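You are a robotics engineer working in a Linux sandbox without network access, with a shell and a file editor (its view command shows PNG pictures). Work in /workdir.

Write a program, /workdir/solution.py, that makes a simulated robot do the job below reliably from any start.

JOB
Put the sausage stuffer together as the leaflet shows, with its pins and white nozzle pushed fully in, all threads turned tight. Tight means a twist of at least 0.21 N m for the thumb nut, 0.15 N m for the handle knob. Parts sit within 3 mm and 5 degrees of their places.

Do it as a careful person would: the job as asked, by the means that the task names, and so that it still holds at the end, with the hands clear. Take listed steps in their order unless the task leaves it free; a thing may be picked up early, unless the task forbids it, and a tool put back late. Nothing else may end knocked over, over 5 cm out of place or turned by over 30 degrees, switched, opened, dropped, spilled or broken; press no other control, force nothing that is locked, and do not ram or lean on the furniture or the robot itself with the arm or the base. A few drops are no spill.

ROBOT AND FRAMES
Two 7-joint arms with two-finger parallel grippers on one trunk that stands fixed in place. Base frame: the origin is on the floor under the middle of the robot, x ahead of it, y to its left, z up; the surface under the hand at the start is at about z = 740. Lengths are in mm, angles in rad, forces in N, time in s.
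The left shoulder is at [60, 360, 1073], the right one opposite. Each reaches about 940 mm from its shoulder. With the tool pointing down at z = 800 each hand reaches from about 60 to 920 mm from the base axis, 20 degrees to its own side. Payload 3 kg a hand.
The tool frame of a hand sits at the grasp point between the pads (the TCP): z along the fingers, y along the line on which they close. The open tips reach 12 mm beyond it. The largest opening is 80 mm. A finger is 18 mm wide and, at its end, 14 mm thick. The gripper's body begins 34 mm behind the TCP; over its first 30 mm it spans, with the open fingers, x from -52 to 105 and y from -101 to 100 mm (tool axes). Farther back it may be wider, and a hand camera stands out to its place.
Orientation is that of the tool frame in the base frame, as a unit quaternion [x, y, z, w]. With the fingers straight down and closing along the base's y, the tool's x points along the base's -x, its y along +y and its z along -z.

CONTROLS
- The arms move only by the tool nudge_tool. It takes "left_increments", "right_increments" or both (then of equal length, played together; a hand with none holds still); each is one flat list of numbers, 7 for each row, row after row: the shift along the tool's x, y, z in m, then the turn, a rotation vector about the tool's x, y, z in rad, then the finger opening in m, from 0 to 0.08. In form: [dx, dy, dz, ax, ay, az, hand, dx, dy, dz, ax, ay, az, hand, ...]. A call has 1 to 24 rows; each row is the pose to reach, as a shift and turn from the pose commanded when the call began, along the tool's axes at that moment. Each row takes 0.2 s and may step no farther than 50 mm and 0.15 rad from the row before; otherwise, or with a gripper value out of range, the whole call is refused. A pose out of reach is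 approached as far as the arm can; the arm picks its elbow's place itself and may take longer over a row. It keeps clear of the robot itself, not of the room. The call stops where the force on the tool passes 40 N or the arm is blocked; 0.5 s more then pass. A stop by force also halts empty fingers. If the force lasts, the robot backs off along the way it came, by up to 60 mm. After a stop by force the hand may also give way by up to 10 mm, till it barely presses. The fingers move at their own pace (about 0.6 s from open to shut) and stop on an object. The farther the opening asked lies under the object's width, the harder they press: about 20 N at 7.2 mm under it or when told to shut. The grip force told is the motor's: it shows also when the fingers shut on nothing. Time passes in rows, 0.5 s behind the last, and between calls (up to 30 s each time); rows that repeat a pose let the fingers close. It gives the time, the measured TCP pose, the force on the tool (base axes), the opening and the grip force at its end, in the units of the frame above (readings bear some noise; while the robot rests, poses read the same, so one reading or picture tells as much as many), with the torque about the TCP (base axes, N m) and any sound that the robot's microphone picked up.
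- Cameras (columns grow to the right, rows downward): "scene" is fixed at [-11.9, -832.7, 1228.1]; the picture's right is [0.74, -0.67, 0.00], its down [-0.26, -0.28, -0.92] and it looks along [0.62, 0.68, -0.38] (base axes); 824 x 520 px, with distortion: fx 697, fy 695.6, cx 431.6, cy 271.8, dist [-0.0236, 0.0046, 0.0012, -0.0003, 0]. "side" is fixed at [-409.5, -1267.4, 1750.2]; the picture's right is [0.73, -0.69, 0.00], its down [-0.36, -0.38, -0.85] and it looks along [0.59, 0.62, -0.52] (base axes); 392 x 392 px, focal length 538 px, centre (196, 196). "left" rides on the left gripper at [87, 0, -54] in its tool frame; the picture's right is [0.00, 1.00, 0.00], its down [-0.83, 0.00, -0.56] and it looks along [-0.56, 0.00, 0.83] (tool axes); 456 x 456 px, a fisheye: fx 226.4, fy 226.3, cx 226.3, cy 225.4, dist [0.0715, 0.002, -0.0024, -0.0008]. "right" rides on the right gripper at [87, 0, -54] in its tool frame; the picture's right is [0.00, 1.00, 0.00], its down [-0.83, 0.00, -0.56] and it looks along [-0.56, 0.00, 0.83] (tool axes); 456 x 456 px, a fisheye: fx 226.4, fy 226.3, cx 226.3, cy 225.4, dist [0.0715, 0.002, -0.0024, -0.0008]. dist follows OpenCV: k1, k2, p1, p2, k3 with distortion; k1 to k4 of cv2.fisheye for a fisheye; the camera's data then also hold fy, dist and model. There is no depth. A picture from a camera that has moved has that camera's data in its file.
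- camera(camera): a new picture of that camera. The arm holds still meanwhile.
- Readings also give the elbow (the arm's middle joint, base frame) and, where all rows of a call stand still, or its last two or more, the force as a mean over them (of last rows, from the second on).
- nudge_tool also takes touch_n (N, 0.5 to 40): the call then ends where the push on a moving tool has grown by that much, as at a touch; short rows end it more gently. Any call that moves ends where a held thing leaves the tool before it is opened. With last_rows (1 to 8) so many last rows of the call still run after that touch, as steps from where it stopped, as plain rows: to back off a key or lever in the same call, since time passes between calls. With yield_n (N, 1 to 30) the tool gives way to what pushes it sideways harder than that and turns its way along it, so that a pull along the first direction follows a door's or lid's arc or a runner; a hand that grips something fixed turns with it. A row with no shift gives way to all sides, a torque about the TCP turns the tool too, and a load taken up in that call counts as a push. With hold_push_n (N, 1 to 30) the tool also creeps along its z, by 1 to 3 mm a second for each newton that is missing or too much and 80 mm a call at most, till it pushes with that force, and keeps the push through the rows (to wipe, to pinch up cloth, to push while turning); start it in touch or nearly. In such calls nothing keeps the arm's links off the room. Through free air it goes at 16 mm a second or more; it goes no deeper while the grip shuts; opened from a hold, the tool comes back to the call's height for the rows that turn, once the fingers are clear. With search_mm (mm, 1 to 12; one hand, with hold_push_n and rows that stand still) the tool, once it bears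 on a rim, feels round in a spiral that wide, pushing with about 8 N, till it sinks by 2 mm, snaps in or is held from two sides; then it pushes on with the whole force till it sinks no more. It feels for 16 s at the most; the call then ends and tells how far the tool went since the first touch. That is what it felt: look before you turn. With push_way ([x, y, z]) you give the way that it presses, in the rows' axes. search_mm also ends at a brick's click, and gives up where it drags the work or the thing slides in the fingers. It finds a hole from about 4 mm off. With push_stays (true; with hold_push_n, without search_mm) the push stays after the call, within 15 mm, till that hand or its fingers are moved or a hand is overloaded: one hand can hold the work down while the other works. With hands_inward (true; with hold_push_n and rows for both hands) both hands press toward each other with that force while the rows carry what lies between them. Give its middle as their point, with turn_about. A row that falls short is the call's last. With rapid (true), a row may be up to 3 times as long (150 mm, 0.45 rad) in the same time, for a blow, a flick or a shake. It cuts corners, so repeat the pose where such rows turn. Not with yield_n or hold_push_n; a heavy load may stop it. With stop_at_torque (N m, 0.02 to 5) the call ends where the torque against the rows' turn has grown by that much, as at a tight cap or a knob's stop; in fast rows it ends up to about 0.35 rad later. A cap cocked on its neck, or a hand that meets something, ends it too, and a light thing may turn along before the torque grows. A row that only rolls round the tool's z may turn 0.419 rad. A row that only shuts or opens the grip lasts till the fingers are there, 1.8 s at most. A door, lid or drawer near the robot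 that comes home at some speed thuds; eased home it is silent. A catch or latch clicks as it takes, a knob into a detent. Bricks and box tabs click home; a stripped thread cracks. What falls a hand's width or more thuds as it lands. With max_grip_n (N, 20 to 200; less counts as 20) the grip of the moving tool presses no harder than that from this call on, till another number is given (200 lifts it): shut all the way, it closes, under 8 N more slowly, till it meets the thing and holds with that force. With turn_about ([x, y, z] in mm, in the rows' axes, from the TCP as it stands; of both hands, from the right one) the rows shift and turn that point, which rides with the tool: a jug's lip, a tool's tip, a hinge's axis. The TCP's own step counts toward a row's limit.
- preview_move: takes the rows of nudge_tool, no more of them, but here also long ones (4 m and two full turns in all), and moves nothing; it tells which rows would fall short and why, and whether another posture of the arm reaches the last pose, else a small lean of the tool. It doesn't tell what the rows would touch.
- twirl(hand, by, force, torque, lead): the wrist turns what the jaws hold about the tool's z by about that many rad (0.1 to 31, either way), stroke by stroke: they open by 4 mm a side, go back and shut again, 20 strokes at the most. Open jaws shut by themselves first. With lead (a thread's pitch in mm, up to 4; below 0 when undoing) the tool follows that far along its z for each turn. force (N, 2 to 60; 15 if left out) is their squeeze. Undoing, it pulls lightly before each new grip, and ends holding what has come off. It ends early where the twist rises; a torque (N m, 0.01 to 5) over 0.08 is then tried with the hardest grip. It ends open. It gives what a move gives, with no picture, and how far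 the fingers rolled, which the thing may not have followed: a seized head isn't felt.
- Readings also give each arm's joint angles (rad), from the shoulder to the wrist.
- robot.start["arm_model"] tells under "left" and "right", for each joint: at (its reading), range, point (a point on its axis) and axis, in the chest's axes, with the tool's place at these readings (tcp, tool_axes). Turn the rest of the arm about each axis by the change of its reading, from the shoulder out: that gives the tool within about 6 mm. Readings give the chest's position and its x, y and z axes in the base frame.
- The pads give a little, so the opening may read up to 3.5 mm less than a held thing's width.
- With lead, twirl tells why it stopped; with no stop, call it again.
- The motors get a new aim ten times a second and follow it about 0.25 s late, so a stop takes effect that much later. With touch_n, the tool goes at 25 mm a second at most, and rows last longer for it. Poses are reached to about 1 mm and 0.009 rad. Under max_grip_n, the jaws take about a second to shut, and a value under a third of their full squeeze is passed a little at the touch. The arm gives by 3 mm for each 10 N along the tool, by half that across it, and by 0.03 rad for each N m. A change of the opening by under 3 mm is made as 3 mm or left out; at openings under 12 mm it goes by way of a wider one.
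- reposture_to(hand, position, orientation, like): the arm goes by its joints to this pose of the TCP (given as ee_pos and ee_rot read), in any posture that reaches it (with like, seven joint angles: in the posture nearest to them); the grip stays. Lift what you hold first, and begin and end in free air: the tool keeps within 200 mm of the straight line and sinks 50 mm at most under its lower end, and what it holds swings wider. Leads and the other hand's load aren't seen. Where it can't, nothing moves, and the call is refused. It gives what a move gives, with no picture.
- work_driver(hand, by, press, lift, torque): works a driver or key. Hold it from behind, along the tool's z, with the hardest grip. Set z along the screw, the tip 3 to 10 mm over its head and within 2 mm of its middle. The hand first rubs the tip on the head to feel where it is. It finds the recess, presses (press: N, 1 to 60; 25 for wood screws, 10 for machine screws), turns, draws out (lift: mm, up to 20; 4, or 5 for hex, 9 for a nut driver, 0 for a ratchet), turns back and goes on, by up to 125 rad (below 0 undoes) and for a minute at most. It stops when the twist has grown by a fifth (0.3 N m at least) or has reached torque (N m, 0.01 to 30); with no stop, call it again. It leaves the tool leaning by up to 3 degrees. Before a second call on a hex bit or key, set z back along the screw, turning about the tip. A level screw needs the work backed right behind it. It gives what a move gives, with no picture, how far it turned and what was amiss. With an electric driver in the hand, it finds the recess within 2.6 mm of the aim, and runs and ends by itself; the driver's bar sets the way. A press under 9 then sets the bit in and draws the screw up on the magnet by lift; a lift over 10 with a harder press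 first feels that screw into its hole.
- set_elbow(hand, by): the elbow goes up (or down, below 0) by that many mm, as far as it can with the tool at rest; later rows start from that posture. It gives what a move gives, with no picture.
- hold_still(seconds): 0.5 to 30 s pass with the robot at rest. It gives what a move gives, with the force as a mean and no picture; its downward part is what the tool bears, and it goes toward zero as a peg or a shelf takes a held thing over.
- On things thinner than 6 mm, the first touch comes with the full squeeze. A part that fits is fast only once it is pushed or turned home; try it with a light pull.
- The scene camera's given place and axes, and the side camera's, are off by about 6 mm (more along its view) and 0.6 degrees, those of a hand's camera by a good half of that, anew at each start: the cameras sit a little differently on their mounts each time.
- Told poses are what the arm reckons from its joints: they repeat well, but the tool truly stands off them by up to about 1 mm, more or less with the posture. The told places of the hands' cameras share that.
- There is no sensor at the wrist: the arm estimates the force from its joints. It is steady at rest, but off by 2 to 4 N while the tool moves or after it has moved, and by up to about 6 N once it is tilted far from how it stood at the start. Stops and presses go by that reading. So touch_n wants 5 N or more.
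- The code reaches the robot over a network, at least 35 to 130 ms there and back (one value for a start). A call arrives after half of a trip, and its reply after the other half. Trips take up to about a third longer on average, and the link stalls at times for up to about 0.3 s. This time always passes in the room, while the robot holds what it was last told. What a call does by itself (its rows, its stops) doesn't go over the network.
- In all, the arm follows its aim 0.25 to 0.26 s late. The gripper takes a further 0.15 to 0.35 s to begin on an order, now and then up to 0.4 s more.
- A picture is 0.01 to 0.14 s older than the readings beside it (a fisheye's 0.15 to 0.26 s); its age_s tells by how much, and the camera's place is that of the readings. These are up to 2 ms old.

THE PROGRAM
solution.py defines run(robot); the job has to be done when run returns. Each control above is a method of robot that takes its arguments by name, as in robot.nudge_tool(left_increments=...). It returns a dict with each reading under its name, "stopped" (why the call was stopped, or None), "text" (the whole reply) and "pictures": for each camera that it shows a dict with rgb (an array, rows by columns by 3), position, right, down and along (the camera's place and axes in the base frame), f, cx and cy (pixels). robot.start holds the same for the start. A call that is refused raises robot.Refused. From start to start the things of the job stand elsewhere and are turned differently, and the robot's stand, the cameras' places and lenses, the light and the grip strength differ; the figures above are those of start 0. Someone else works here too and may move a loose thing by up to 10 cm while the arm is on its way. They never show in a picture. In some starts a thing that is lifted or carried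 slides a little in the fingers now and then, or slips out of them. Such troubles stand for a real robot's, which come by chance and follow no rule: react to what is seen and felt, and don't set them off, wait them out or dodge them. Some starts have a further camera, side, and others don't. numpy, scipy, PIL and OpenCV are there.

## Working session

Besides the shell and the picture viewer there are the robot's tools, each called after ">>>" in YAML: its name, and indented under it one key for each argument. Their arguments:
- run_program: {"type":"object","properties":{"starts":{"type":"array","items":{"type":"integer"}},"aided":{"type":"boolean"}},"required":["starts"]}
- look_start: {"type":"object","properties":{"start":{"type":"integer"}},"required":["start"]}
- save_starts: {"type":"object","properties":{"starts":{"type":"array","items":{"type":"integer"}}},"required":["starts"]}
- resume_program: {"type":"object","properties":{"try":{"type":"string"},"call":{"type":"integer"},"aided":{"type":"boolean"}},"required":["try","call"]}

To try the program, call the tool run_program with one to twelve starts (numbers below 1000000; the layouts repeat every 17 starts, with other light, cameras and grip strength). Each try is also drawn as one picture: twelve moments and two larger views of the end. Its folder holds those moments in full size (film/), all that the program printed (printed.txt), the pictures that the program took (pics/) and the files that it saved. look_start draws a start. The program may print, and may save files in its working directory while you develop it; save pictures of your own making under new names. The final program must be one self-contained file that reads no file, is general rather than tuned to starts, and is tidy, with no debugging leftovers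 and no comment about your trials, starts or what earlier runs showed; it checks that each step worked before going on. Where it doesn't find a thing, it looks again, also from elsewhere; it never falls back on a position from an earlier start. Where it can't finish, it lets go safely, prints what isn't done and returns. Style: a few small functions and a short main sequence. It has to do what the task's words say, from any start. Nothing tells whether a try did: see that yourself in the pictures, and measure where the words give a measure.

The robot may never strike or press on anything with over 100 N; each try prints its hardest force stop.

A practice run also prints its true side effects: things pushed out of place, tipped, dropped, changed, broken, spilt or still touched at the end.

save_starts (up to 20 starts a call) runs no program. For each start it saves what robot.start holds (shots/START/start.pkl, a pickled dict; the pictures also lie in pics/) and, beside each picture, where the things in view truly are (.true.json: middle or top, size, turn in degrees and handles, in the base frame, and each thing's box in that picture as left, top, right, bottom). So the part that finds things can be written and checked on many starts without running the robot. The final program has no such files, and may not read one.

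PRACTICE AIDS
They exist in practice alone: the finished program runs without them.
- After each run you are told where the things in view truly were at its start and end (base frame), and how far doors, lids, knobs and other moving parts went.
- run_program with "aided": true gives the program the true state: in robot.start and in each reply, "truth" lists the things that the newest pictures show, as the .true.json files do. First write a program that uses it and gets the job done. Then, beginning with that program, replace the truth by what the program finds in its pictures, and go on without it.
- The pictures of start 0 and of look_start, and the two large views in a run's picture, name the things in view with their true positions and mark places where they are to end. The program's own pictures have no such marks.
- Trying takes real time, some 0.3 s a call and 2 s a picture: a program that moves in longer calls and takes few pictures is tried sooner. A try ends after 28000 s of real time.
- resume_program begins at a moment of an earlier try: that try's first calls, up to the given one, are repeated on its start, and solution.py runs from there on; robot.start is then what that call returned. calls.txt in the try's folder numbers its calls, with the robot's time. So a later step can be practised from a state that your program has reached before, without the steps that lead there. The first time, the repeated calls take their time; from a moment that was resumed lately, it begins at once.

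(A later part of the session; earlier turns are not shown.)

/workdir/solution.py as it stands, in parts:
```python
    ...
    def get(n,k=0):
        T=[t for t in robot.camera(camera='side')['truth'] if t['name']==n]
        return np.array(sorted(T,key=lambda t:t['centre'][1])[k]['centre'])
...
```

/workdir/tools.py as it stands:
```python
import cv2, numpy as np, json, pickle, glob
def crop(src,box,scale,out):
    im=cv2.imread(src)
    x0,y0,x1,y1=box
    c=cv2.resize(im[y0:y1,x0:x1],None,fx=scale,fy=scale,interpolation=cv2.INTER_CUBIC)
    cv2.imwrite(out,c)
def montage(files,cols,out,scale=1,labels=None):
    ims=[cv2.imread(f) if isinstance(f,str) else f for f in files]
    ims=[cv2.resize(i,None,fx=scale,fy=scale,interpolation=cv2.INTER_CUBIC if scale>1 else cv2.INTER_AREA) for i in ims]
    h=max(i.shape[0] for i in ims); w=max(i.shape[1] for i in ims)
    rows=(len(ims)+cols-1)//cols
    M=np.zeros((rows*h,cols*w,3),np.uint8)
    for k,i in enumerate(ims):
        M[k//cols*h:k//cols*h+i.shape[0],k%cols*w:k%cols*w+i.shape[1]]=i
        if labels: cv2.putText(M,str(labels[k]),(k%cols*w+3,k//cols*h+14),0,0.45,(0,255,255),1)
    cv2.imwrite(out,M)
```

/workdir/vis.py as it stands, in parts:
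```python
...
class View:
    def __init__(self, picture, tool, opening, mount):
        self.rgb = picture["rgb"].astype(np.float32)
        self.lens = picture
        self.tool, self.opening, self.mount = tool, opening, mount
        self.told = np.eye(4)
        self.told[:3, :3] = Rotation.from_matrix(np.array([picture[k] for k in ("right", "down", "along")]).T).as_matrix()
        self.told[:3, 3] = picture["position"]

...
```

View /workdir/v/a.png

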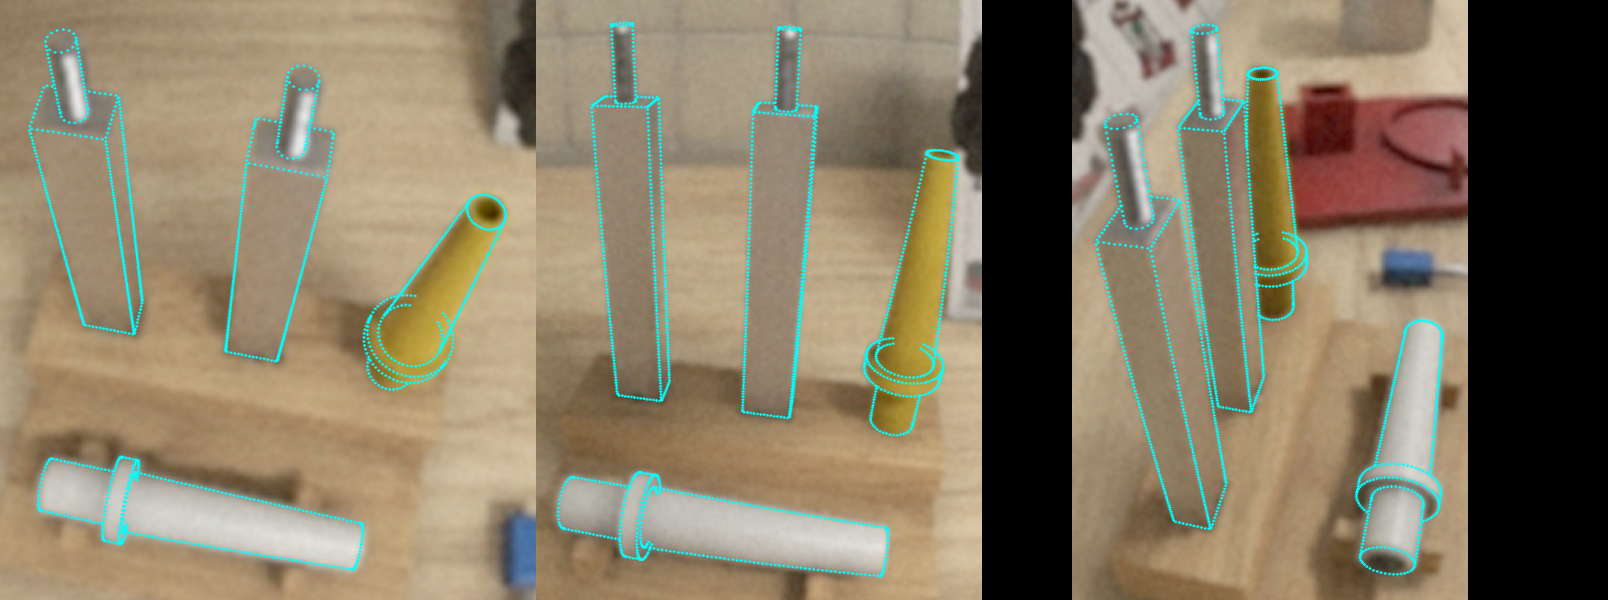

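```bash
cd /workdir
mkdir -p src; cat > src/a_shapes.py <<'E'
"""Puts the sausage stuffer together in the order of its leaflet. Lengths in mm, angles in degrees."""
import itertools

import cv2
import numpy as np
from scipy.spatial.transform import Rotation

TABLE = 740.0
UP = np.array([0.0, 0.0, 1.0])


class Trouble(Exception):
    """A step did not work."""


# ---------------------------------------------------------------- frames and shapes

def pose(at=(0, 0, 0), yaw=0.0, pitch=0.0, roll=0.0):
    T = np.eye(4)
    T[:3, :3] = Rotation.from_euler("ZYX", [yaw, pitch, roll], degrees=True).as_matrix()
    T[:3, 3] = at
    return T


def twist(v):
    """The pose of a shift and a rotation vector in rad."""
    T = np.eye(4)
    T[:3, :3] = cv2.Rodrigues(np.array(v[3:], float))[0]
    T[:3, 3] = v[:3]
    return T


def untwist(T):
    return np.r_[T[:3, 3], Rotation.from_matrix(T[:3, :3]).as_rotvec()]


def shifted(T, by):
    return twist([*by, 0, 0, 0]) @ T


def apply(T, points):
    return np.asarray(points, float) @ T[:3, :3].T + T[:3, 3]


def unit(v):
    return v / (np.linalg.norm(v, axis=-1, keepdims=True) + 1e-12)


def heading(v):
    return np.degrees(np.arctan2(v[1], v[0]))


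def wrap(angle):
    return (angle + 180) % 360 - 180


inv, norm = np.linalg.inv, np.linalg.norm


class Box:
    """A block. One without thickness is just an outline; one that is not seen is only an obstacle."""

    def __init__(self, x, y, z, frame=np.eye(4), seen=True):
        low, high = np.array([x, y, z], float).T
        self.frame, self.half, self.seen = frame @ pose((low + high) / 2), np.abs(high - low) / 2, seen

    def edges(self, eye, step):
        points, tangents = [], []
        for axis in np.flatnonzero(self.half):
            n = int(2 * self.half[axis] / step + 1.4)
            for s, t in itertools.product((-1, 1), repeat=2):
                line = np.stack([(2 * np.arange(n) + 1) / n - 1, np.full(n, s), np.full(n, t)], 1)
                points.append(np.roll(line, axis, 1) * self.half)
                tangents.append(np.tile(np.eye(3)[axis], (n, 1)))
        return np.vstack(points), np.vstack(tangents)

    def span(self, eye, rays):
        """Where rays from the eye go in and come out."""
        a, b = (0.2 - self.half - eye) / rays, (self.half - 0.2 - eye) / rays
        return np.minimum(a, b).max(1), np.maximum(a, b).min(1)

    def excess(self, points):
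        return np.abs(points) - self.half


class Round:
    """A cylinder or a cone along z. One without height is just a circle."""

    def __init__(self, radius, z, at=(0, 0), frame=np.eye(4), seen=True):
        self.radii = np.broadcast_to(np.array(radius, float), 2)
        self.frame, self.seen = frame @ pose((*at, (z[0] + z[1]) / 2)), seen
        self.half = np.array([self.radii.max(), self.radii.max(), (z[1] - z[0]) / 2])

    def edges(self, eye, step):
        h, n = self.half[2], max(int(2 * np.pi * self.half[0] / step + 0.4), 12)
        c, s = np.cos(np.arange(n) * 2 * np.pi / n), np.sin(np.arange(n) * 2 * np.pi / n)
        ends = list(zip(self.radii, (-h, h)))[:2 if h else 1]
        points = [np.stack([r * c, r * s, np.full(n, z)], 1) for r, z in ends]
        tangents = [np.stack([-s, c, 0 * c], 1)] * len(ends)
        for side in (-1, 1) if h else ():
            radius = self.radii.mean() + np.diff(self.radii)[0] * eye[2] / (2 * h)
            a = np.arctan2(eye[1], eye[0]) + side * np.arccos(np.clip(radius / (np.hypot(*eye[:2]) + 1e-6), -1, 1))
            low, high = (np.array([r * np.cos(a), r * np.sin(a), z]) for r, z in ends)
            n = int(2 * h / step + 1.4)
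            points.append(low + np.outer((np.arange(n) + 0.5) / n, high - low))
            tangents.append(np.tile(unit(high - low), (n, 1)))
        return np.vstack(points), np.vstack(tangents)

    def span(self, eye, rays):
        h, r, flat = self.half[2] - 0.2, self.radii.min() - 0.2, (rays[:, :2] ** 2).sum(1)
        a, b, middle = (-h - eye[2]) / rays[:, 2], (h - eye[2]) / rays[:, 2], -rays[:, :2] @ eye[:2] / flat
        square = middle ** 2 - (eye[:2] @ eye[:2] - r * r) / flat
        root = np.sign(square) * np.sqrt(np.abs(square))
        return np.maximum(np.minimum(a, b), middle - root), np.minimum(np.maximum(a, b), middle + root)

    def excess(self, points):
        radius = np.interp(points[:, 2], [-self.half[2], self.half[2]], self.radii)
        return np.stack([np.hypot(points[:, 0], points[:, 1]) - radius, np.abs(points[:, 2]) - self.half[2]], 1)


class Model:
    """Shapes that are joined rigidly."""

    def __init__(self, *shapes):
        self.shapes = shapes
        self.solids = [(inv(s.frame), s) for s in shapes if s.half.min() > 0]
        self.cloud = np.vstack([apply(s.frame, s.edges(np.array([0, 1e4, 0]), 7)[0]) for _, s in self.solids])
        self.middle = (self.cloud.min(0) + self.cloud.max(0)) / 2
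        self.radius = norm(self.cloud - self.middle, axis=1).max()

    def outline(self, eye, step):
        edges = [(s.frame, *s.edges(apply(inv(s.frame), eye), step)) for s in self.shapes if s.seen]
        return np.vstack([apply(T, p) for T, p, _ in edges]), np.vstack([t @ T[:3, :3].T for T, _, t in edges])

    def hides(self, eye, points):
        hidden = np.zeros(len(points), bool)
        for T, shape in self.solids:
            near, far = shape.span(apply(T, eye), (points - eye) @ T[:3, :3].T + 1e-9)
            hidden |= (near < far) & (near < 1) & (far > 0)
        return hidden

    def distance(self, points):
        excesses = [shape.excess(apply(T, points)) for T, shape in self.solids]
        return np.min([norm(np.maximum(e, 0), axis=1) + np.minimum(e.max(1), 0) for e in excesses], 0)


ALONG_Y = pose(roll=-90)
LEANING = pose((0, -96, 0), roll=-25)


def base_shapes():
    yield from (Box((-125, 125), (-78, 70), (0, 14)), Round(49, (14, 24)), Round(45.8, (24, 24)),
                Round(3.2, (14, 45), (67.4, 50)))
    for side in (-1, 1):
        x = 88 * side
        yield from (Box((x - 16.8, x + 16.8), (-12.8, 12.8), (14, 56)), Box((x - 10.5, x + 10.5), (-7.5, 7.5), (56, 56)),
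                    Box((15.5 * side, 21 * side), (-67, -55), (14, 44)))
        yield from (Round(3.5, (y, y), (x, -40), ALONG_Y) for y in (-12.8, 12.8))


def nozzle_model(tip):
    return Model(Round(9.8, (0, 25)), Round(15.3, (25, 31)), Round((11.2, tip), (31, 115)))


MODELS = {
    "base": Model(*base_shapes()),
    "holder": Model(Box((-80, 80), (-62.5, 12.5), (0, 6), seen=False), Box((-80, 80), (12.5, 62.5), (0, 30)),
                    *(Box((x, x + 8), (-53, -12), (6, 26), seen=False) for x in (-50, 27))),
    "leaflet": Model(Box((-210, 210), (0, 3), (0, 292), LEANING), Box((-130, 130), (-60, 97), (0, 3), seen=False),
                     Box((-130, 130), (0, 45), (0, 170), seen=False)),
    "yellow nozzle": nozzle_model(5.3),
    "white nozzle": nozzle_model(8.5),
    "column": Model(Box((-10, 10), (-7, 7), (0, 150)), Round(3.7, (150, 176))),
    "pin": Model(Box((-8.3, 8.3), (-30, -4), (-7.8, 7.8)), Round(2.9, (-4, 29.5), frame=ALONG_Y)),
    "barrel": Model(Round(43, (0, 115)), Round(40.1, (115, 115)), Round(14.5, (-72, -41), (0, -24.5), ALONG_Y),
                    Round(10.8, (-72, -72), (0, -24.5), ALONG_Y)),
    "plunger": Model(Round(38.8, (0, 20)), Round(7, (20, 190)), Round(3.9, (190, 219.5))),
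    "cover": Model(Round(39, (0, 8), seen=False), Round(46, (8, 12)), Round(15, (12, 28)), Round(7.7, (28, 28))),
    "bar": Model(Box((-106, 106), (-16, 16), (0, 12)), Round(7.8, (12, 12)), *(Round(4.8, (12, 12), (x, 0)) for x in (-88, 88))),
    "handle": Model(Box((-50, 50), (-13, 13), (0, 15.5)), Round(5, (15.5, 15.5))),
    "nut": Model(Round(9, (0, 8), seen=False), Round(15.7, (8, 21.5))),
    "knob": Model(Round(9, (0, 8), seen=False), Round(13.8, (8, 23.3))),
}


def hand_model(opening):
    shapes = [Box((-22, 22), (-101, 101), (-62, -34)), Box((-31, 31), (-103, 103), (-104, -62)),
              Box((-52, -22), (-17, 17), (-83, -45)), Round(50, (-260, -104)), Box((-35, 35), (-95, 95), (-145, -104)),
              Box((-13, 13), (-13, 13), (-26, -2), pose((87, 0, -54), pitch=-34)),
              Box((0, 66), (-6, 6), (-6, 6), pose((26, 0, -96), pitch=-25))]
    for side in (-1, 1):
        y = side * opening / 2
        shapes += [Box((-9, 9), (y, y + 14 * side), (-8, 12)), Box((-11, 11), (y + 4 * side, y + 27 * side), (-34, -8))]
    return Model(*shapes)


class Thing:
    """A part or an obstacle. Its place is given in the frame of what it sits on, or of the room."""

    def __init__(self, kind, place, on=None):
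        self.kind, self.model, self.place, self.on = kind, MODELS.get(kind), place, on

    @property
    def pose(self):
        return self.place if self.on is None else self.on.pose @ self.place

    def put(self, T, on=None):
        self.place, self.on = T if on is None else inv(on.pose) @ T, on

    def rides(self, other):
        return self is other or (isinstance(self.on, Thing) and self.on.rides(other)) or self.on is other
E
cat > src/b_arm.py <<'E'


# ---------------------------------------------------------------- arms

DOWN = pose(pitch=180)


def tool_pose(at, yaw=0.0, tilt=0.0):
    """The fingers point down and by the tilt towards the yaw; the camera rides behind them."""
    return pose(at, yaw, -tilt) @ DOWN


class Arm:
    def __init__(self, robot, side):
        self.robot, self.side, self.sign = robot, side, 1 if side == "left" else -1
        self.shoulder = np.add(robot.start["chest position"], robot.start["arm_model"][side]["point"][0])
        self.mount = np.zeros(6)
        self.read(robot.start)
        self.opening = 80.0

    def read(self, reply):
        self.reply = reply
        self.pose = twist([*reply[self.side + "_ee_pos"], *Rotation.from_quat(reply[self.side + "_ee_rot"]).as_rotvec()])
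        self.force = np.array(reply[self.side + "_force"])
        self.width = reply[self.side + "_gripper_width"]
        return reply

    def nudge(self, poses, openings=None, **options):
        """One call through these poses. Returns why it stopped, if it did."""
        rows = []
        for T, opening in zip(poses, openings or [self.opening] * len(poses)):
            step = untwist(inv(self.pose) @ T)
            rows += [*step[:3] / 1000, *step[3:], opening / 1000]
            self.opening = opening
        return self.read(self.robot.nudge_tool(**{self.side + "_increments": [float(v) for v in rows]}, **options))["stopped"]

    def joints(self, T):
        """About where the wrist and the elbow are at this pose, and how far the hand is rolled from mid-range."""
        flange = T[:3, 3] - 207 * T[:3, 2]
        out = unit(np.cross(np.cross(T[:3, 2], flange - self.shoulder), T[:3, 2]))
        wrist = flange - 88 * out
        line = wrist - self.shoulder
        along = (327 ** 2 - 393 ** 2 + line @ line) / (2 * norm(line))
        above = unit(np.cross(np.cross(line, UP), line)) * np.sqrt(max(327 ** 2 - along ** 2, 0))
        roll = wrap(heading([-out @ T[:3, 0], -out @ T[:3, 1]]) + 45 * self.sign)
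        return wrist, self.shoulder + along * unit(line) + above, roll

    def strain(self, T):
        """0 at ease; from 1 on the pose is out of reach."""
        wrist, _, roll = self.joints(T)
        stretch = norm(wrist - self.shoulder)
        return max((stretch - 600) / 108, (330 - stretch) / 100, (abs(roll) - 110) / 40, 0)

    def line(self, start, end, step=40.0):
        """Poses from start to end, the hand rolling the way that its joint allows."""
        ends = []
        for T in (start, end):
            axis = np.cross(-UP, T[:3, 2])
            lean = unit(axis) * np.arccos(np.clip(-T[2, 2], -1, 1))
            yaw = heading(-(twist([0, 0, 0, *-lean]) @ T)[:3, 0])
            middle = heading(T[:3, 3] - self.shoulder) - 45 * self.sign + self.joints(T)[2]
            ends.append(np.r_[T[:3, 3], lean, np.radians(middle + wrap(yaw - middle))])
        change = ends[1] - ends[0]
        n = int(max(norm(change[:3]) / step, norm(change[3:]) / 0.125)) + 1
        return [twist(v[:6]) @ twist([0, 0, 0, 0, 0, v[6]]) @ DOWN for v in ends[0] + np.outer(np.arange(1, n + 1) / n, change)]

    def follow(self, *waypoints, step=40.0, **options):
        poses = [T for a, b in zip((self.pose, *waypoints), waypoints) for T in self.line(a, b, step)]
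        while poses:
            if norm(untwist(inv(self.pose) @ poses[0])[3:]) > 0.148 or norm(poses[0][:3, 3] - self.pose[:3, 3]) > 49:
                poses[:1] = self.line(self.pose, poses[0], step)
            stopped = self.nudge(poses[:20], **options)
            if stopped:
                return stopped
            poses = poses[20:]

    def settle(self, T, within=0.3):
        """Takes out what is left of the error after a move through free air."""
        for _ in range(3):
            error = untwist(inv(self.pose) @ T)
            if norm(error[:3]) < within and norm(error[3:]) < within / 80:
                break
            self.follow(T)

    def jaws(self, opening):
        self.nudge([self.pose] * 3, [opening] * 3)
E
cat > src/c_vision.py <<'E'


# ---------------------------------------------------------------- pictures

class View:
    """A picture of a hand's camera, taken at rest."""

    def __init__(self, arm, picture):
        self.arm, self.tool, self.opening, self.lens = arm, arm.pose, arm.width, picture
        self.hand = hand_model(arm.width)
        self.rgb = picture["rgb"].astype(np.float32)
        axes = np.array([picture[k] for k in ("right", "down", "along")]).T
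        self.told = twist([*picture["position"], *Rotation.from_matrix(axes).as_rotvec()])

    @property
    def frame(self):
        return self.told @ twist(self.arm.mount)

    def project(self, points):
        q = apply(inv(self.frame), points)
        r = np.hypot(q[..., 0], q[..., 1]) + 1e-9
        angle = np.arctan2(r, q[..., 2])
        bent = angle * np.polyval([*self.lens["dist"][::-1], 1], angle ** 2) / r
        return q[..., :2] * bent[..., None] * [self.lens["f"], self.lens["fy"]] + [self.lens["cx"], self.lens["cy"]]

    def sees(self, points, things):
        eye, size = self.frame[:3, 3], self.rgb.shape[0]
        px = self.project(points) - size / 2
        free = (np.abs(px).max(1) < 0.48 * size) & (np.hypot(*px.T) < 0.55 * size)
        rays = unit(points - eye)
        for T, model in [(self.tool, self.hand), *((t.pose, t.model) for t in things)]:
            near = free & (norm(np.cross(rays, apply(T, model.middle) - eye), axis=1) < model.radius + 5)
            if near.any():
                free[near] = ~model.hides(apply(inv(T), eye), apply(inv(T), points[near]))
        return free

    def edges(self, points, tangents, reach):
        """The strongest edge within reach pixels of each point: its place, its normal and its contrast."""
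        px = self.project(points)
        along = unit(self.project(points + 0.1 * tangents) - px)
        normal = along[:, ::-1] * [1, -1]
        s = np.arange(-np.ceil(reach) - 1, np.ceil(reach) + 1.1, 0.5)
        line = px[:, None] + s[:, None] * normal[:, None]
        profile = sum(sample(self.rgb, line + k * along[:, None], cv2.INTER_CUBIC) for k in (-1, 0, 1)) / 3
        contrast = norm(profile[:, 3:-1] - profile[:, 1:-3], axis=2)
        light = np.maximum(profile, 0) ** 2.2
        slope = norm(light[:, 2:] - light[:, :-2], axis=2)
        a, b, c = slope[:, :-2], slope[:, 1:-1], slope[:, 2:]
        contrast *= (b >= a) & (b >= c)
        best = np.argmax(contrast * np.exp(-(s[2:-2] / reach) ** 2), 1)
        a, b, c, contrast = (v[np.arange(len(px)), best] for v in (a, b, c, contrast))
        offset = s[2:-2][best] + 0.25 * np.clip((c - a) / np.maximum(2 * b - a - c, 1e-6), -1, 1)
        return px + offset[:, None] * normal, normal, contrast


def sample(image, pixels, how=cv2.INTER_LINEAR):
    return cv2.remap(image, pixels.astype(np.float32), None, how)


def visible_outline(view, thing, things):
    """The edge points of a thing that the view shows, in the thing's frame, about two pixels apart."""
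    T = thing.pose
    eye = apply(inv(T), view.frame[:3, 3])
    points, tangents = thing.model.outline(eye, max(norm(eye - thing.model.middle) / 110, 1))
    placed = apply(T, points)
    keep = view.sees(placed, things) & (placed[:, 2] > TABLE + 2.5)
    return points[keep], tangents[keep] @ T[:3, :3].T


def fit(views, loose, things, reaches=(4, 3, 2, 1.5, 1.2), mounts=()):
    """Moves things, and camera mounts, till the model's edges lie on the pictures' edges.

    loose gives for each thing how far it may be off: three shifts and three turns, along its own axes."""
    starts = [(thing, thing.place) for thing in loose]
    spread = np.concatenate([np.r_[s[:3], np.radians(s[3:])] for s in loose.values()] + [[3, 3, 3, 0.006, 0.006, 0.006]] * len(mounts))
    x = np.concatenate([np.zeros(6 * len(loose))] + [arm.mount for arm in mounts])
    free = np.flatnonzero(spread)

    def adopt(values):
        values = values.reshape(-1, 6)
        for (thing, start), v in zip(starts, values):
            thing.place = start @ twist(v)
        for arm, v in zip(mounts, values[len(starts):]):
            arm.mount = v.copy()

    def misses(values):
        adopt(values)
        return np.concatenate([((view.project(apply(thing.pose, points)) - found) * normal).sum(1)
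                               for view, thing, points, found, normal, _ in marks])

    for reach in reaches:
        marks = []
        for view, thing in itertools.product(views, things):
            if any(thing.rides(other) for other in loose):
                points, tangents = visible_outline(view, thing, things)
                if len(points):
                    marks.append((view, thing, points, *view.edges(apply(thing.pose, points), tangents, reach)))
        if not marks:
            return
        strength = np.clip(np.concatenate([m[-1] for m in marks]) / 12, 0, 1) ** 2
        miss = misses(x)
        J = np.stack([(misses(x + 1e-4 * spread * (np.arange(len(x)) == i)) - miss) / 1e-4 for i in free], 1)
        step = np.zeros(len(free))
        for _ in range(8):
            weight = strength / (1 + ((miss + J @ step) / (0.35 * reach)) ** 2) ** 2
            step = -np.linalg.solve(J.T @ (J * weight[:, None]) + np.eye(len(free)), J.T @ (weight * miss) + x[free] / spread[free])
        x[free] += step * spread[free]
        adopt(x)


def agreement(views, thing, things):
    """The share of the thing's outline that has an edge right under it, and how many points that rests on."""
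    hits = [np.zeros(0)]
    for view in views:
        points, tangents = visible_outline(view, thing, things)
        if len(points):
            found, _, contrast = view.edges(apply(thing.pose, points), tangents, 2.5)
            miss = norm(found - view.project(apply(thing.pose, points)), axis=1)
            hits.append(np.clip(contrast / 10, 0, 1) * np.exp(-(miss / 0.9) ** 2))
    hits = np.concatenate(hits)
    return hits.sum() / max(len(hits), 1), len(hits)
E
cat > dev.py <<'E'
import glob,os
for _f in sorted(glob.glob('/workdir/src/[a-c]_*.py')): exec(compile(open(_f).read(),_f,'exec'))
import pickle
from tools import montage
class FakeArm:
    def __init__(s,side): s.side=side; s.mount=np.zeros(6)
def load_views(f):
    D=pickle.load(open(f,'rb')); A={k:FakeArm(k) for k in('left','right')}; V=[]
    for d in D:
        a=A[d['side']]; a.pose=np.eye(4); a.pose[:3,:3]=d['R']; a.pose[:3,3]=d['p']; a.width=d.get('open',80); V.append(View(a,d['pic']))
    return D,A,V
def overlay(v,show,things=None,size=500,gain=1.3,full=False,pad=10):
    things=show if things is None else things
    px=[v.project(apply(t.pose,visible_outline(v,t,things)[0])) for t in show]
    px=np.vstack(px+[np.zeros((0,2))])
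    if full or len(px)==0: lo,hi=np.zeros(2),np.full(2,456.)
    else: lo=px.min(0)-pad; hi=px.max(0)+pad
    s=size/(hi-lo).max()
    M=np.array([[s,0,-lo[0]*s],[0,s,-lo[1]*s]])
    im=cv2.warpAffine(v.rgb,M,tuple(((hi-lo)*s).astype(int)),flags=cv2.INTER_CUBIC)
    im=(255*np.clip(im/255,0,1)**(1/gain)).astype(np.uint8)[...,::-1].copy()
    for q in (px-lo)*s: cv2.circle(im,(int(q[0]*4),int(q[1]*4)),3,(255,255,0),-1,cv2.LINE_AA,2)
    return im[::-1,::-1].copy()
E
cat > t1.py <<'E'
from dev import *
import time
ims=[]
for f,b,idx in (('D4.pkl',pose((552.6,-18,740),-171),{'right':range(7),'left':range(23,30)}),('D5.pkl',pose((743,-25.4,740),-96),{'right':[0,2,3,5,6]})):
    D,A,V=load_views(f)
    for side,ii in idx.items():
        base=Thing('base',b); t=time.time(); S=[V[i] for i in ii]
        fit(S,{base:(5,5,0,0,0,3)},[base],(10,8,6,4,3,2,1.5,1.2),[A[side]])
        print(side,base.pose[:3,3].round(2),heading(base.pose[:3,0]).round(2),A[side].mount[:3].round(2),np.degrees(A[side].mount[3:]).round(2),agreement(S,base,[base]),time.time()-t)
        v=S[0]; print('  cam in tool',(inv(v.tool)@v.frame)[:3,3].round(2), 'told',(inv(v.tool)@v.told)[:3,3].round(2))
        for s in (1,-1):
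            t=Thing('pin',v.tool); t.model=Model(Box((-9,9),(s*40,s*54),(-8,12)))
            ims.append(overlay(v,[t],size=330,gain=1.8,pad=14))
montage(ims,6,'v/a.png')
E
python3 t1.py
```

```text
right [551.09 -17.95 740.  ] -171.1 [ 0.01  1.15 -1.08] [ 0.56  0.06 -0.06] (np.float64(0.7105794338030683), 9374) 0.7457256317138672
  cam in tool [ 87.1   -0.24 -55.36] told [ 87.44  -0.25 -53.82]
left [551.41 -17.26 740.  ] -170.81 [ 2.99 -0.03 -4.65] [-0.06  0.12 -0.21] (np.float64(0.0), 0) 0.18098211288452148
  cam in tool [ 88.77   3.8  -56.23] told [ 86.13   0.81 -52.41]
right [742.03 -25.21 740.  ] -95.68 [-0.86 -0.48  0.35] [-0.36  0.65  0.18] (np.float64(0.6075233671921324), 7191) 0.5505130290985107
  cam in tool [ 87.94  -0.14 -53.32] told [ 87.73   0.72 -53.88]
```

View /workdir/v/a.png

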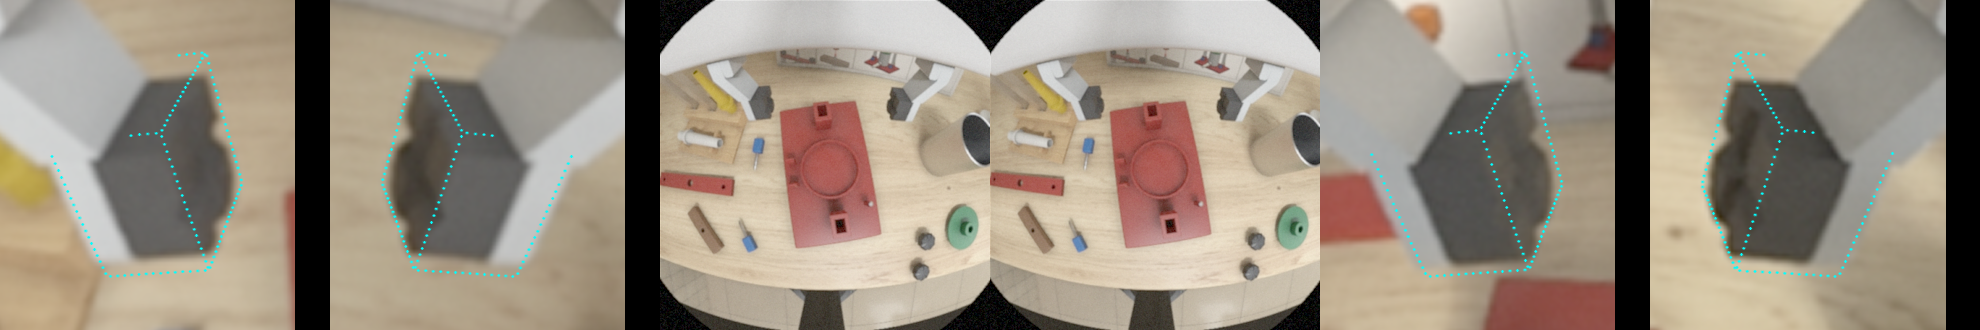

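```bash
cd /workdir; python3 - <<'E'
s=open('src/a_shapes.py').read()
old=s[s.index("def hand_model"):s.index("class Thing")]
new='''def gripper_shapes(opening):
    yield from (Box((-22, 22), (-101, 101), (-62, -34)), Box((-31, 31), (-103, 103), (-104, -62)))
    for side in (-1, 1):
        y = side * opening / 2
        yield from (Box((-9, 9), (y, y + 14 * side), (-8, 12)), Box((-11, 11), (y + 4 * side, y + 27 * side), (-34, -8)))


def hand_model(opening):
    """The gripper with its back block, the wrist, the camera and the camera's stalk."""
    return Model(*gripper_shapes(opening), Box((-52, -22), (-17, 17), (-83, -45)), Round(50, (-260, -104)),
                 Box((-35, 35), (-95, 95), (-145, -104)), Box((-13, 13), (-13, 13), (-26, -2), pose((87, 0, -54), pitch=-34)),
                 Box((0, 66), (-6, 6), (-6, 6), pose((26, 0, -96), pitch=-25)))


'''
open('src/a_shapes.py','w').write(s.replace(old,new))
s=open('src/c_vision.py').read().replace("hand_model(arm.width)","Model(*gripper_shapes(arm.width))")
open('src/c_vision.py','w').write(s)
E
cat > t1.py <<'E'
from dev import *
import time
ims=[]
for f,b,idx in (('D4.pkl',pose((552.6,-18,740),-171),{'right':range(7),'left':range(23,30)}),('D5.pkl',pose((743,-25.4,740),-96),{'right':[0,2,3,5,6]})):
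    D,A,V=load_views(f)
    for side,ii in idx.items():
        base=Thing('base',b); t=time.time(); S=[V[i] for i in ii]
        fit(S,{base:(5,5,0,0,0,3)},[base],(10,8,6,4,3,2,1.5,1.2),[A[side]])
        print(side,base.pose[:3,3].round(2),heading(base.pose[:3,0]).round(2),A[side].mount[:3].round(2),np.degrees(A[side].mount[3:]).round(2),agreement(S,base,[base]),time.time()-t)
        v=S[0]; print('  cam in tool',np.mean([(inv(v.tool)@v.frame)[:3,3] for v in S],0).round(2), 'told',(inv(v.tool)@v.told)[:3,3].round(2))
        out=[]
        for v in S:
            v.hand=Model(Box((0,1),(0,1),(-200,-199)))
            t=Thing('pin',v.tool); t.model=Model(*[Box((-8.7,8.7),(s*40.5,s*48.5),(-6.3,11)) for s in(-1,1)])
            fit([v],{t:(2,2,2,0,0,0)},[t],(3,2,1.5,1.2)); out.append((inv(v.tool)@t.pose)[:3,3])
        print('  pads',np.mean(out,0).round(2),np.std(out,0).round(2))
        ims.append(overlay(v,[t],size=1100,gain=1.8,pad=8))
montage(ims,1,'v/a.png')
E
python3 t1.py
```

```text
right [551.09 -17.95 740.  ] -171.1 [ 0.01  1.15 -1.08] [ 0.56  0.06 -0.06] (np.float64(0.7105794338030683), 9374) 0.6711702346801758
  cam in tool [ 86.84  -0.28 -55.7 ] told [ 87.44  -0.25 -53.82]
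  pads [-0.    0.12  0.46] [0.57 0.44 0.34]
left [551.   -17.32 740.  ] -170.96 [ 2.92  0.04 -5.12] [-0.01  0.21 -0.17] (np.float64(0.6773675373805038), 9316) 0.6401221752166748
  cam in tool [ 89.42   3.28 -56.67] told [ 86.13   0.81 -52.41]
  pads [-1.05  0.23  0.19] [0.45 0.47 0.1 ]
right [742.03 -25.21 740.  ] -95.68 [-0.86 -0.48  0.35] [-0.36  0.65  0.18] (np.float64(0.6075233671921324), 7191) 0.49229955673217773
  cam in tool [ 87.13  -0.34 -53.66] told [ 87.73   0.72 -53.88]
  pads [-0.19  0.    0.71] [0.24 0.44 0.33]
```

View /workdir/v/a.png

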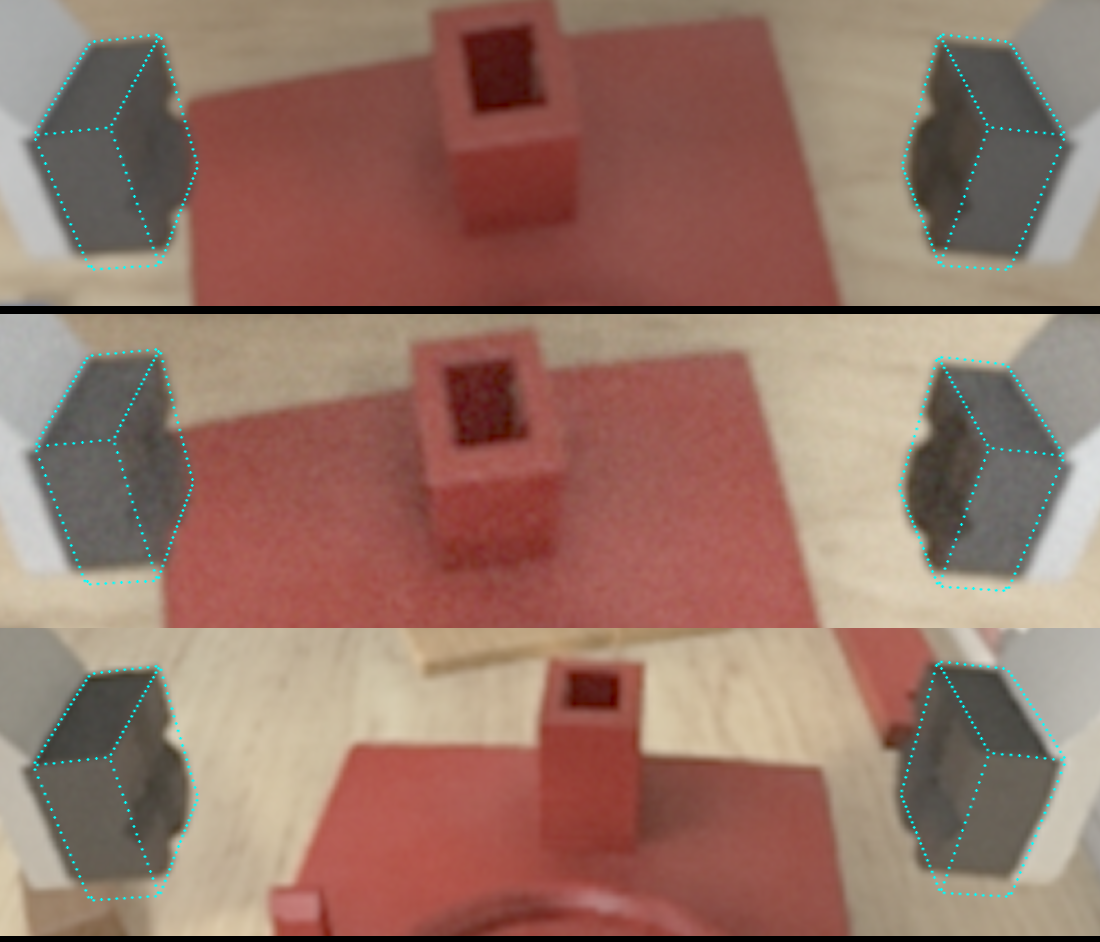

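```bash
cd /workdir; cat > t2.py <<'E'
from dev import *
np.set_printoptions(suppress=True,linewidth=150)
D,A,V=load_views('D4.pkl')
for side in('right','left'):
    S=[v for v in V if v.arm.side==side]
    M=inv(S[0].tool)@S[0].told
    X=np.array([untwist(inv(v.tool)@v.told@inv(M)) for v in S]); X[:,3:]=np.degrees(X[:,3:])
    print(side,X.std(0).round(3)); print(X[:8].round(2))
for mode in ('told','tool'):
  for side,ii in {'right':range(7),'left':range(23,30)}.items():
    D,A,V=load_views('D4.pkl'); S=[V[i] for i in ii]
    if mode=='tool':
        M=inv(S[0].tool)@S[0].told
        for v in S: v.told=v.tool@M
    base=Thing('base',pose((552.6,-18,740),-171))
    fit(S,{base:(5,5,0,0,0,3)},[base],(10,8,6,4,3,2,1.5,1.2),[A[side]])
    out=[]
    for v in S:
        b=Thing('base',base.pose); fit([v],{b:(2,2,2,0,0,1)},[b],(2,1.5,1.2)); out.append(untwist(inv(base.pose)@b.pose))
    out=np.array(out); out[:,3:]*=57.3
    print(mode,side,agreement(S,base,[base]),out.std(0).round(2))
E
python3 t2.py
```

```text
right [0.39  0.62  0.278 0.037 0.04  0.051]
[[ 0.   -0.   -0.    0.    0.   -0.  ]
 [-0.21 -0.21 -0.53 -0.04  0.06 -0.04]
 [ 0.07  0.52 -0.04 -0.    0.03 -0.09]
 [-0.37  1.22 -0.35 -0.11  0.12  0.03]
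 [-0.29 -0.52 -0.23 -0.04  0.07  0.  ]
 [-1.11 -0.62 -0.53 -0.07  0.01 -0.07]
 [ 0.41 -0.09 -0.24 -0.08  0.03  0.  ]
 [ 0.3  -0.06  0.29 -0.1  -0.06  0.1 ]]
left [0.541 0.299 0.165 0.043 0.048 0.031]
[[ 0.    0.    0.    0.    0.   -0.  ]
 [ 0.61 -0.08 -0.11 -0.09 -0.04  0.01]
 [ 0.94 -0.24  0.18 -0.06 -0.08  0.04]
 [ 1.03 -0.71 -0.   -0.08 -0.02  0.07]
 [ 0.11 -0.58 -0.22 -0.03  0.06  0.05]
 [ 0.75 -1.28  0.09 -0.03  0.08  0.02]
 [-0.32 -0.27 -0.04 -0.02 -0.03 -0.01]
 [ 0.07 -0.18 -0.22 -0.13  0.    0.02]]
told right (np.float64(0.7105794338030683), 9374) [0.25 0.05 0.23 0.   0.   0.04]
told left (np.float64(0.6773675373805038), 9316) [0.19 0.26 0.2  0.   0.   0.08]
tool right (np.float64(0.7148181632802133), 9358) [0.12 0.08 0.16 0.   0.   0.06]
tool left (np.float64(0.6908416159857771), 9340) [0.18 0.23 0.3  0.   0.   0.09]
```

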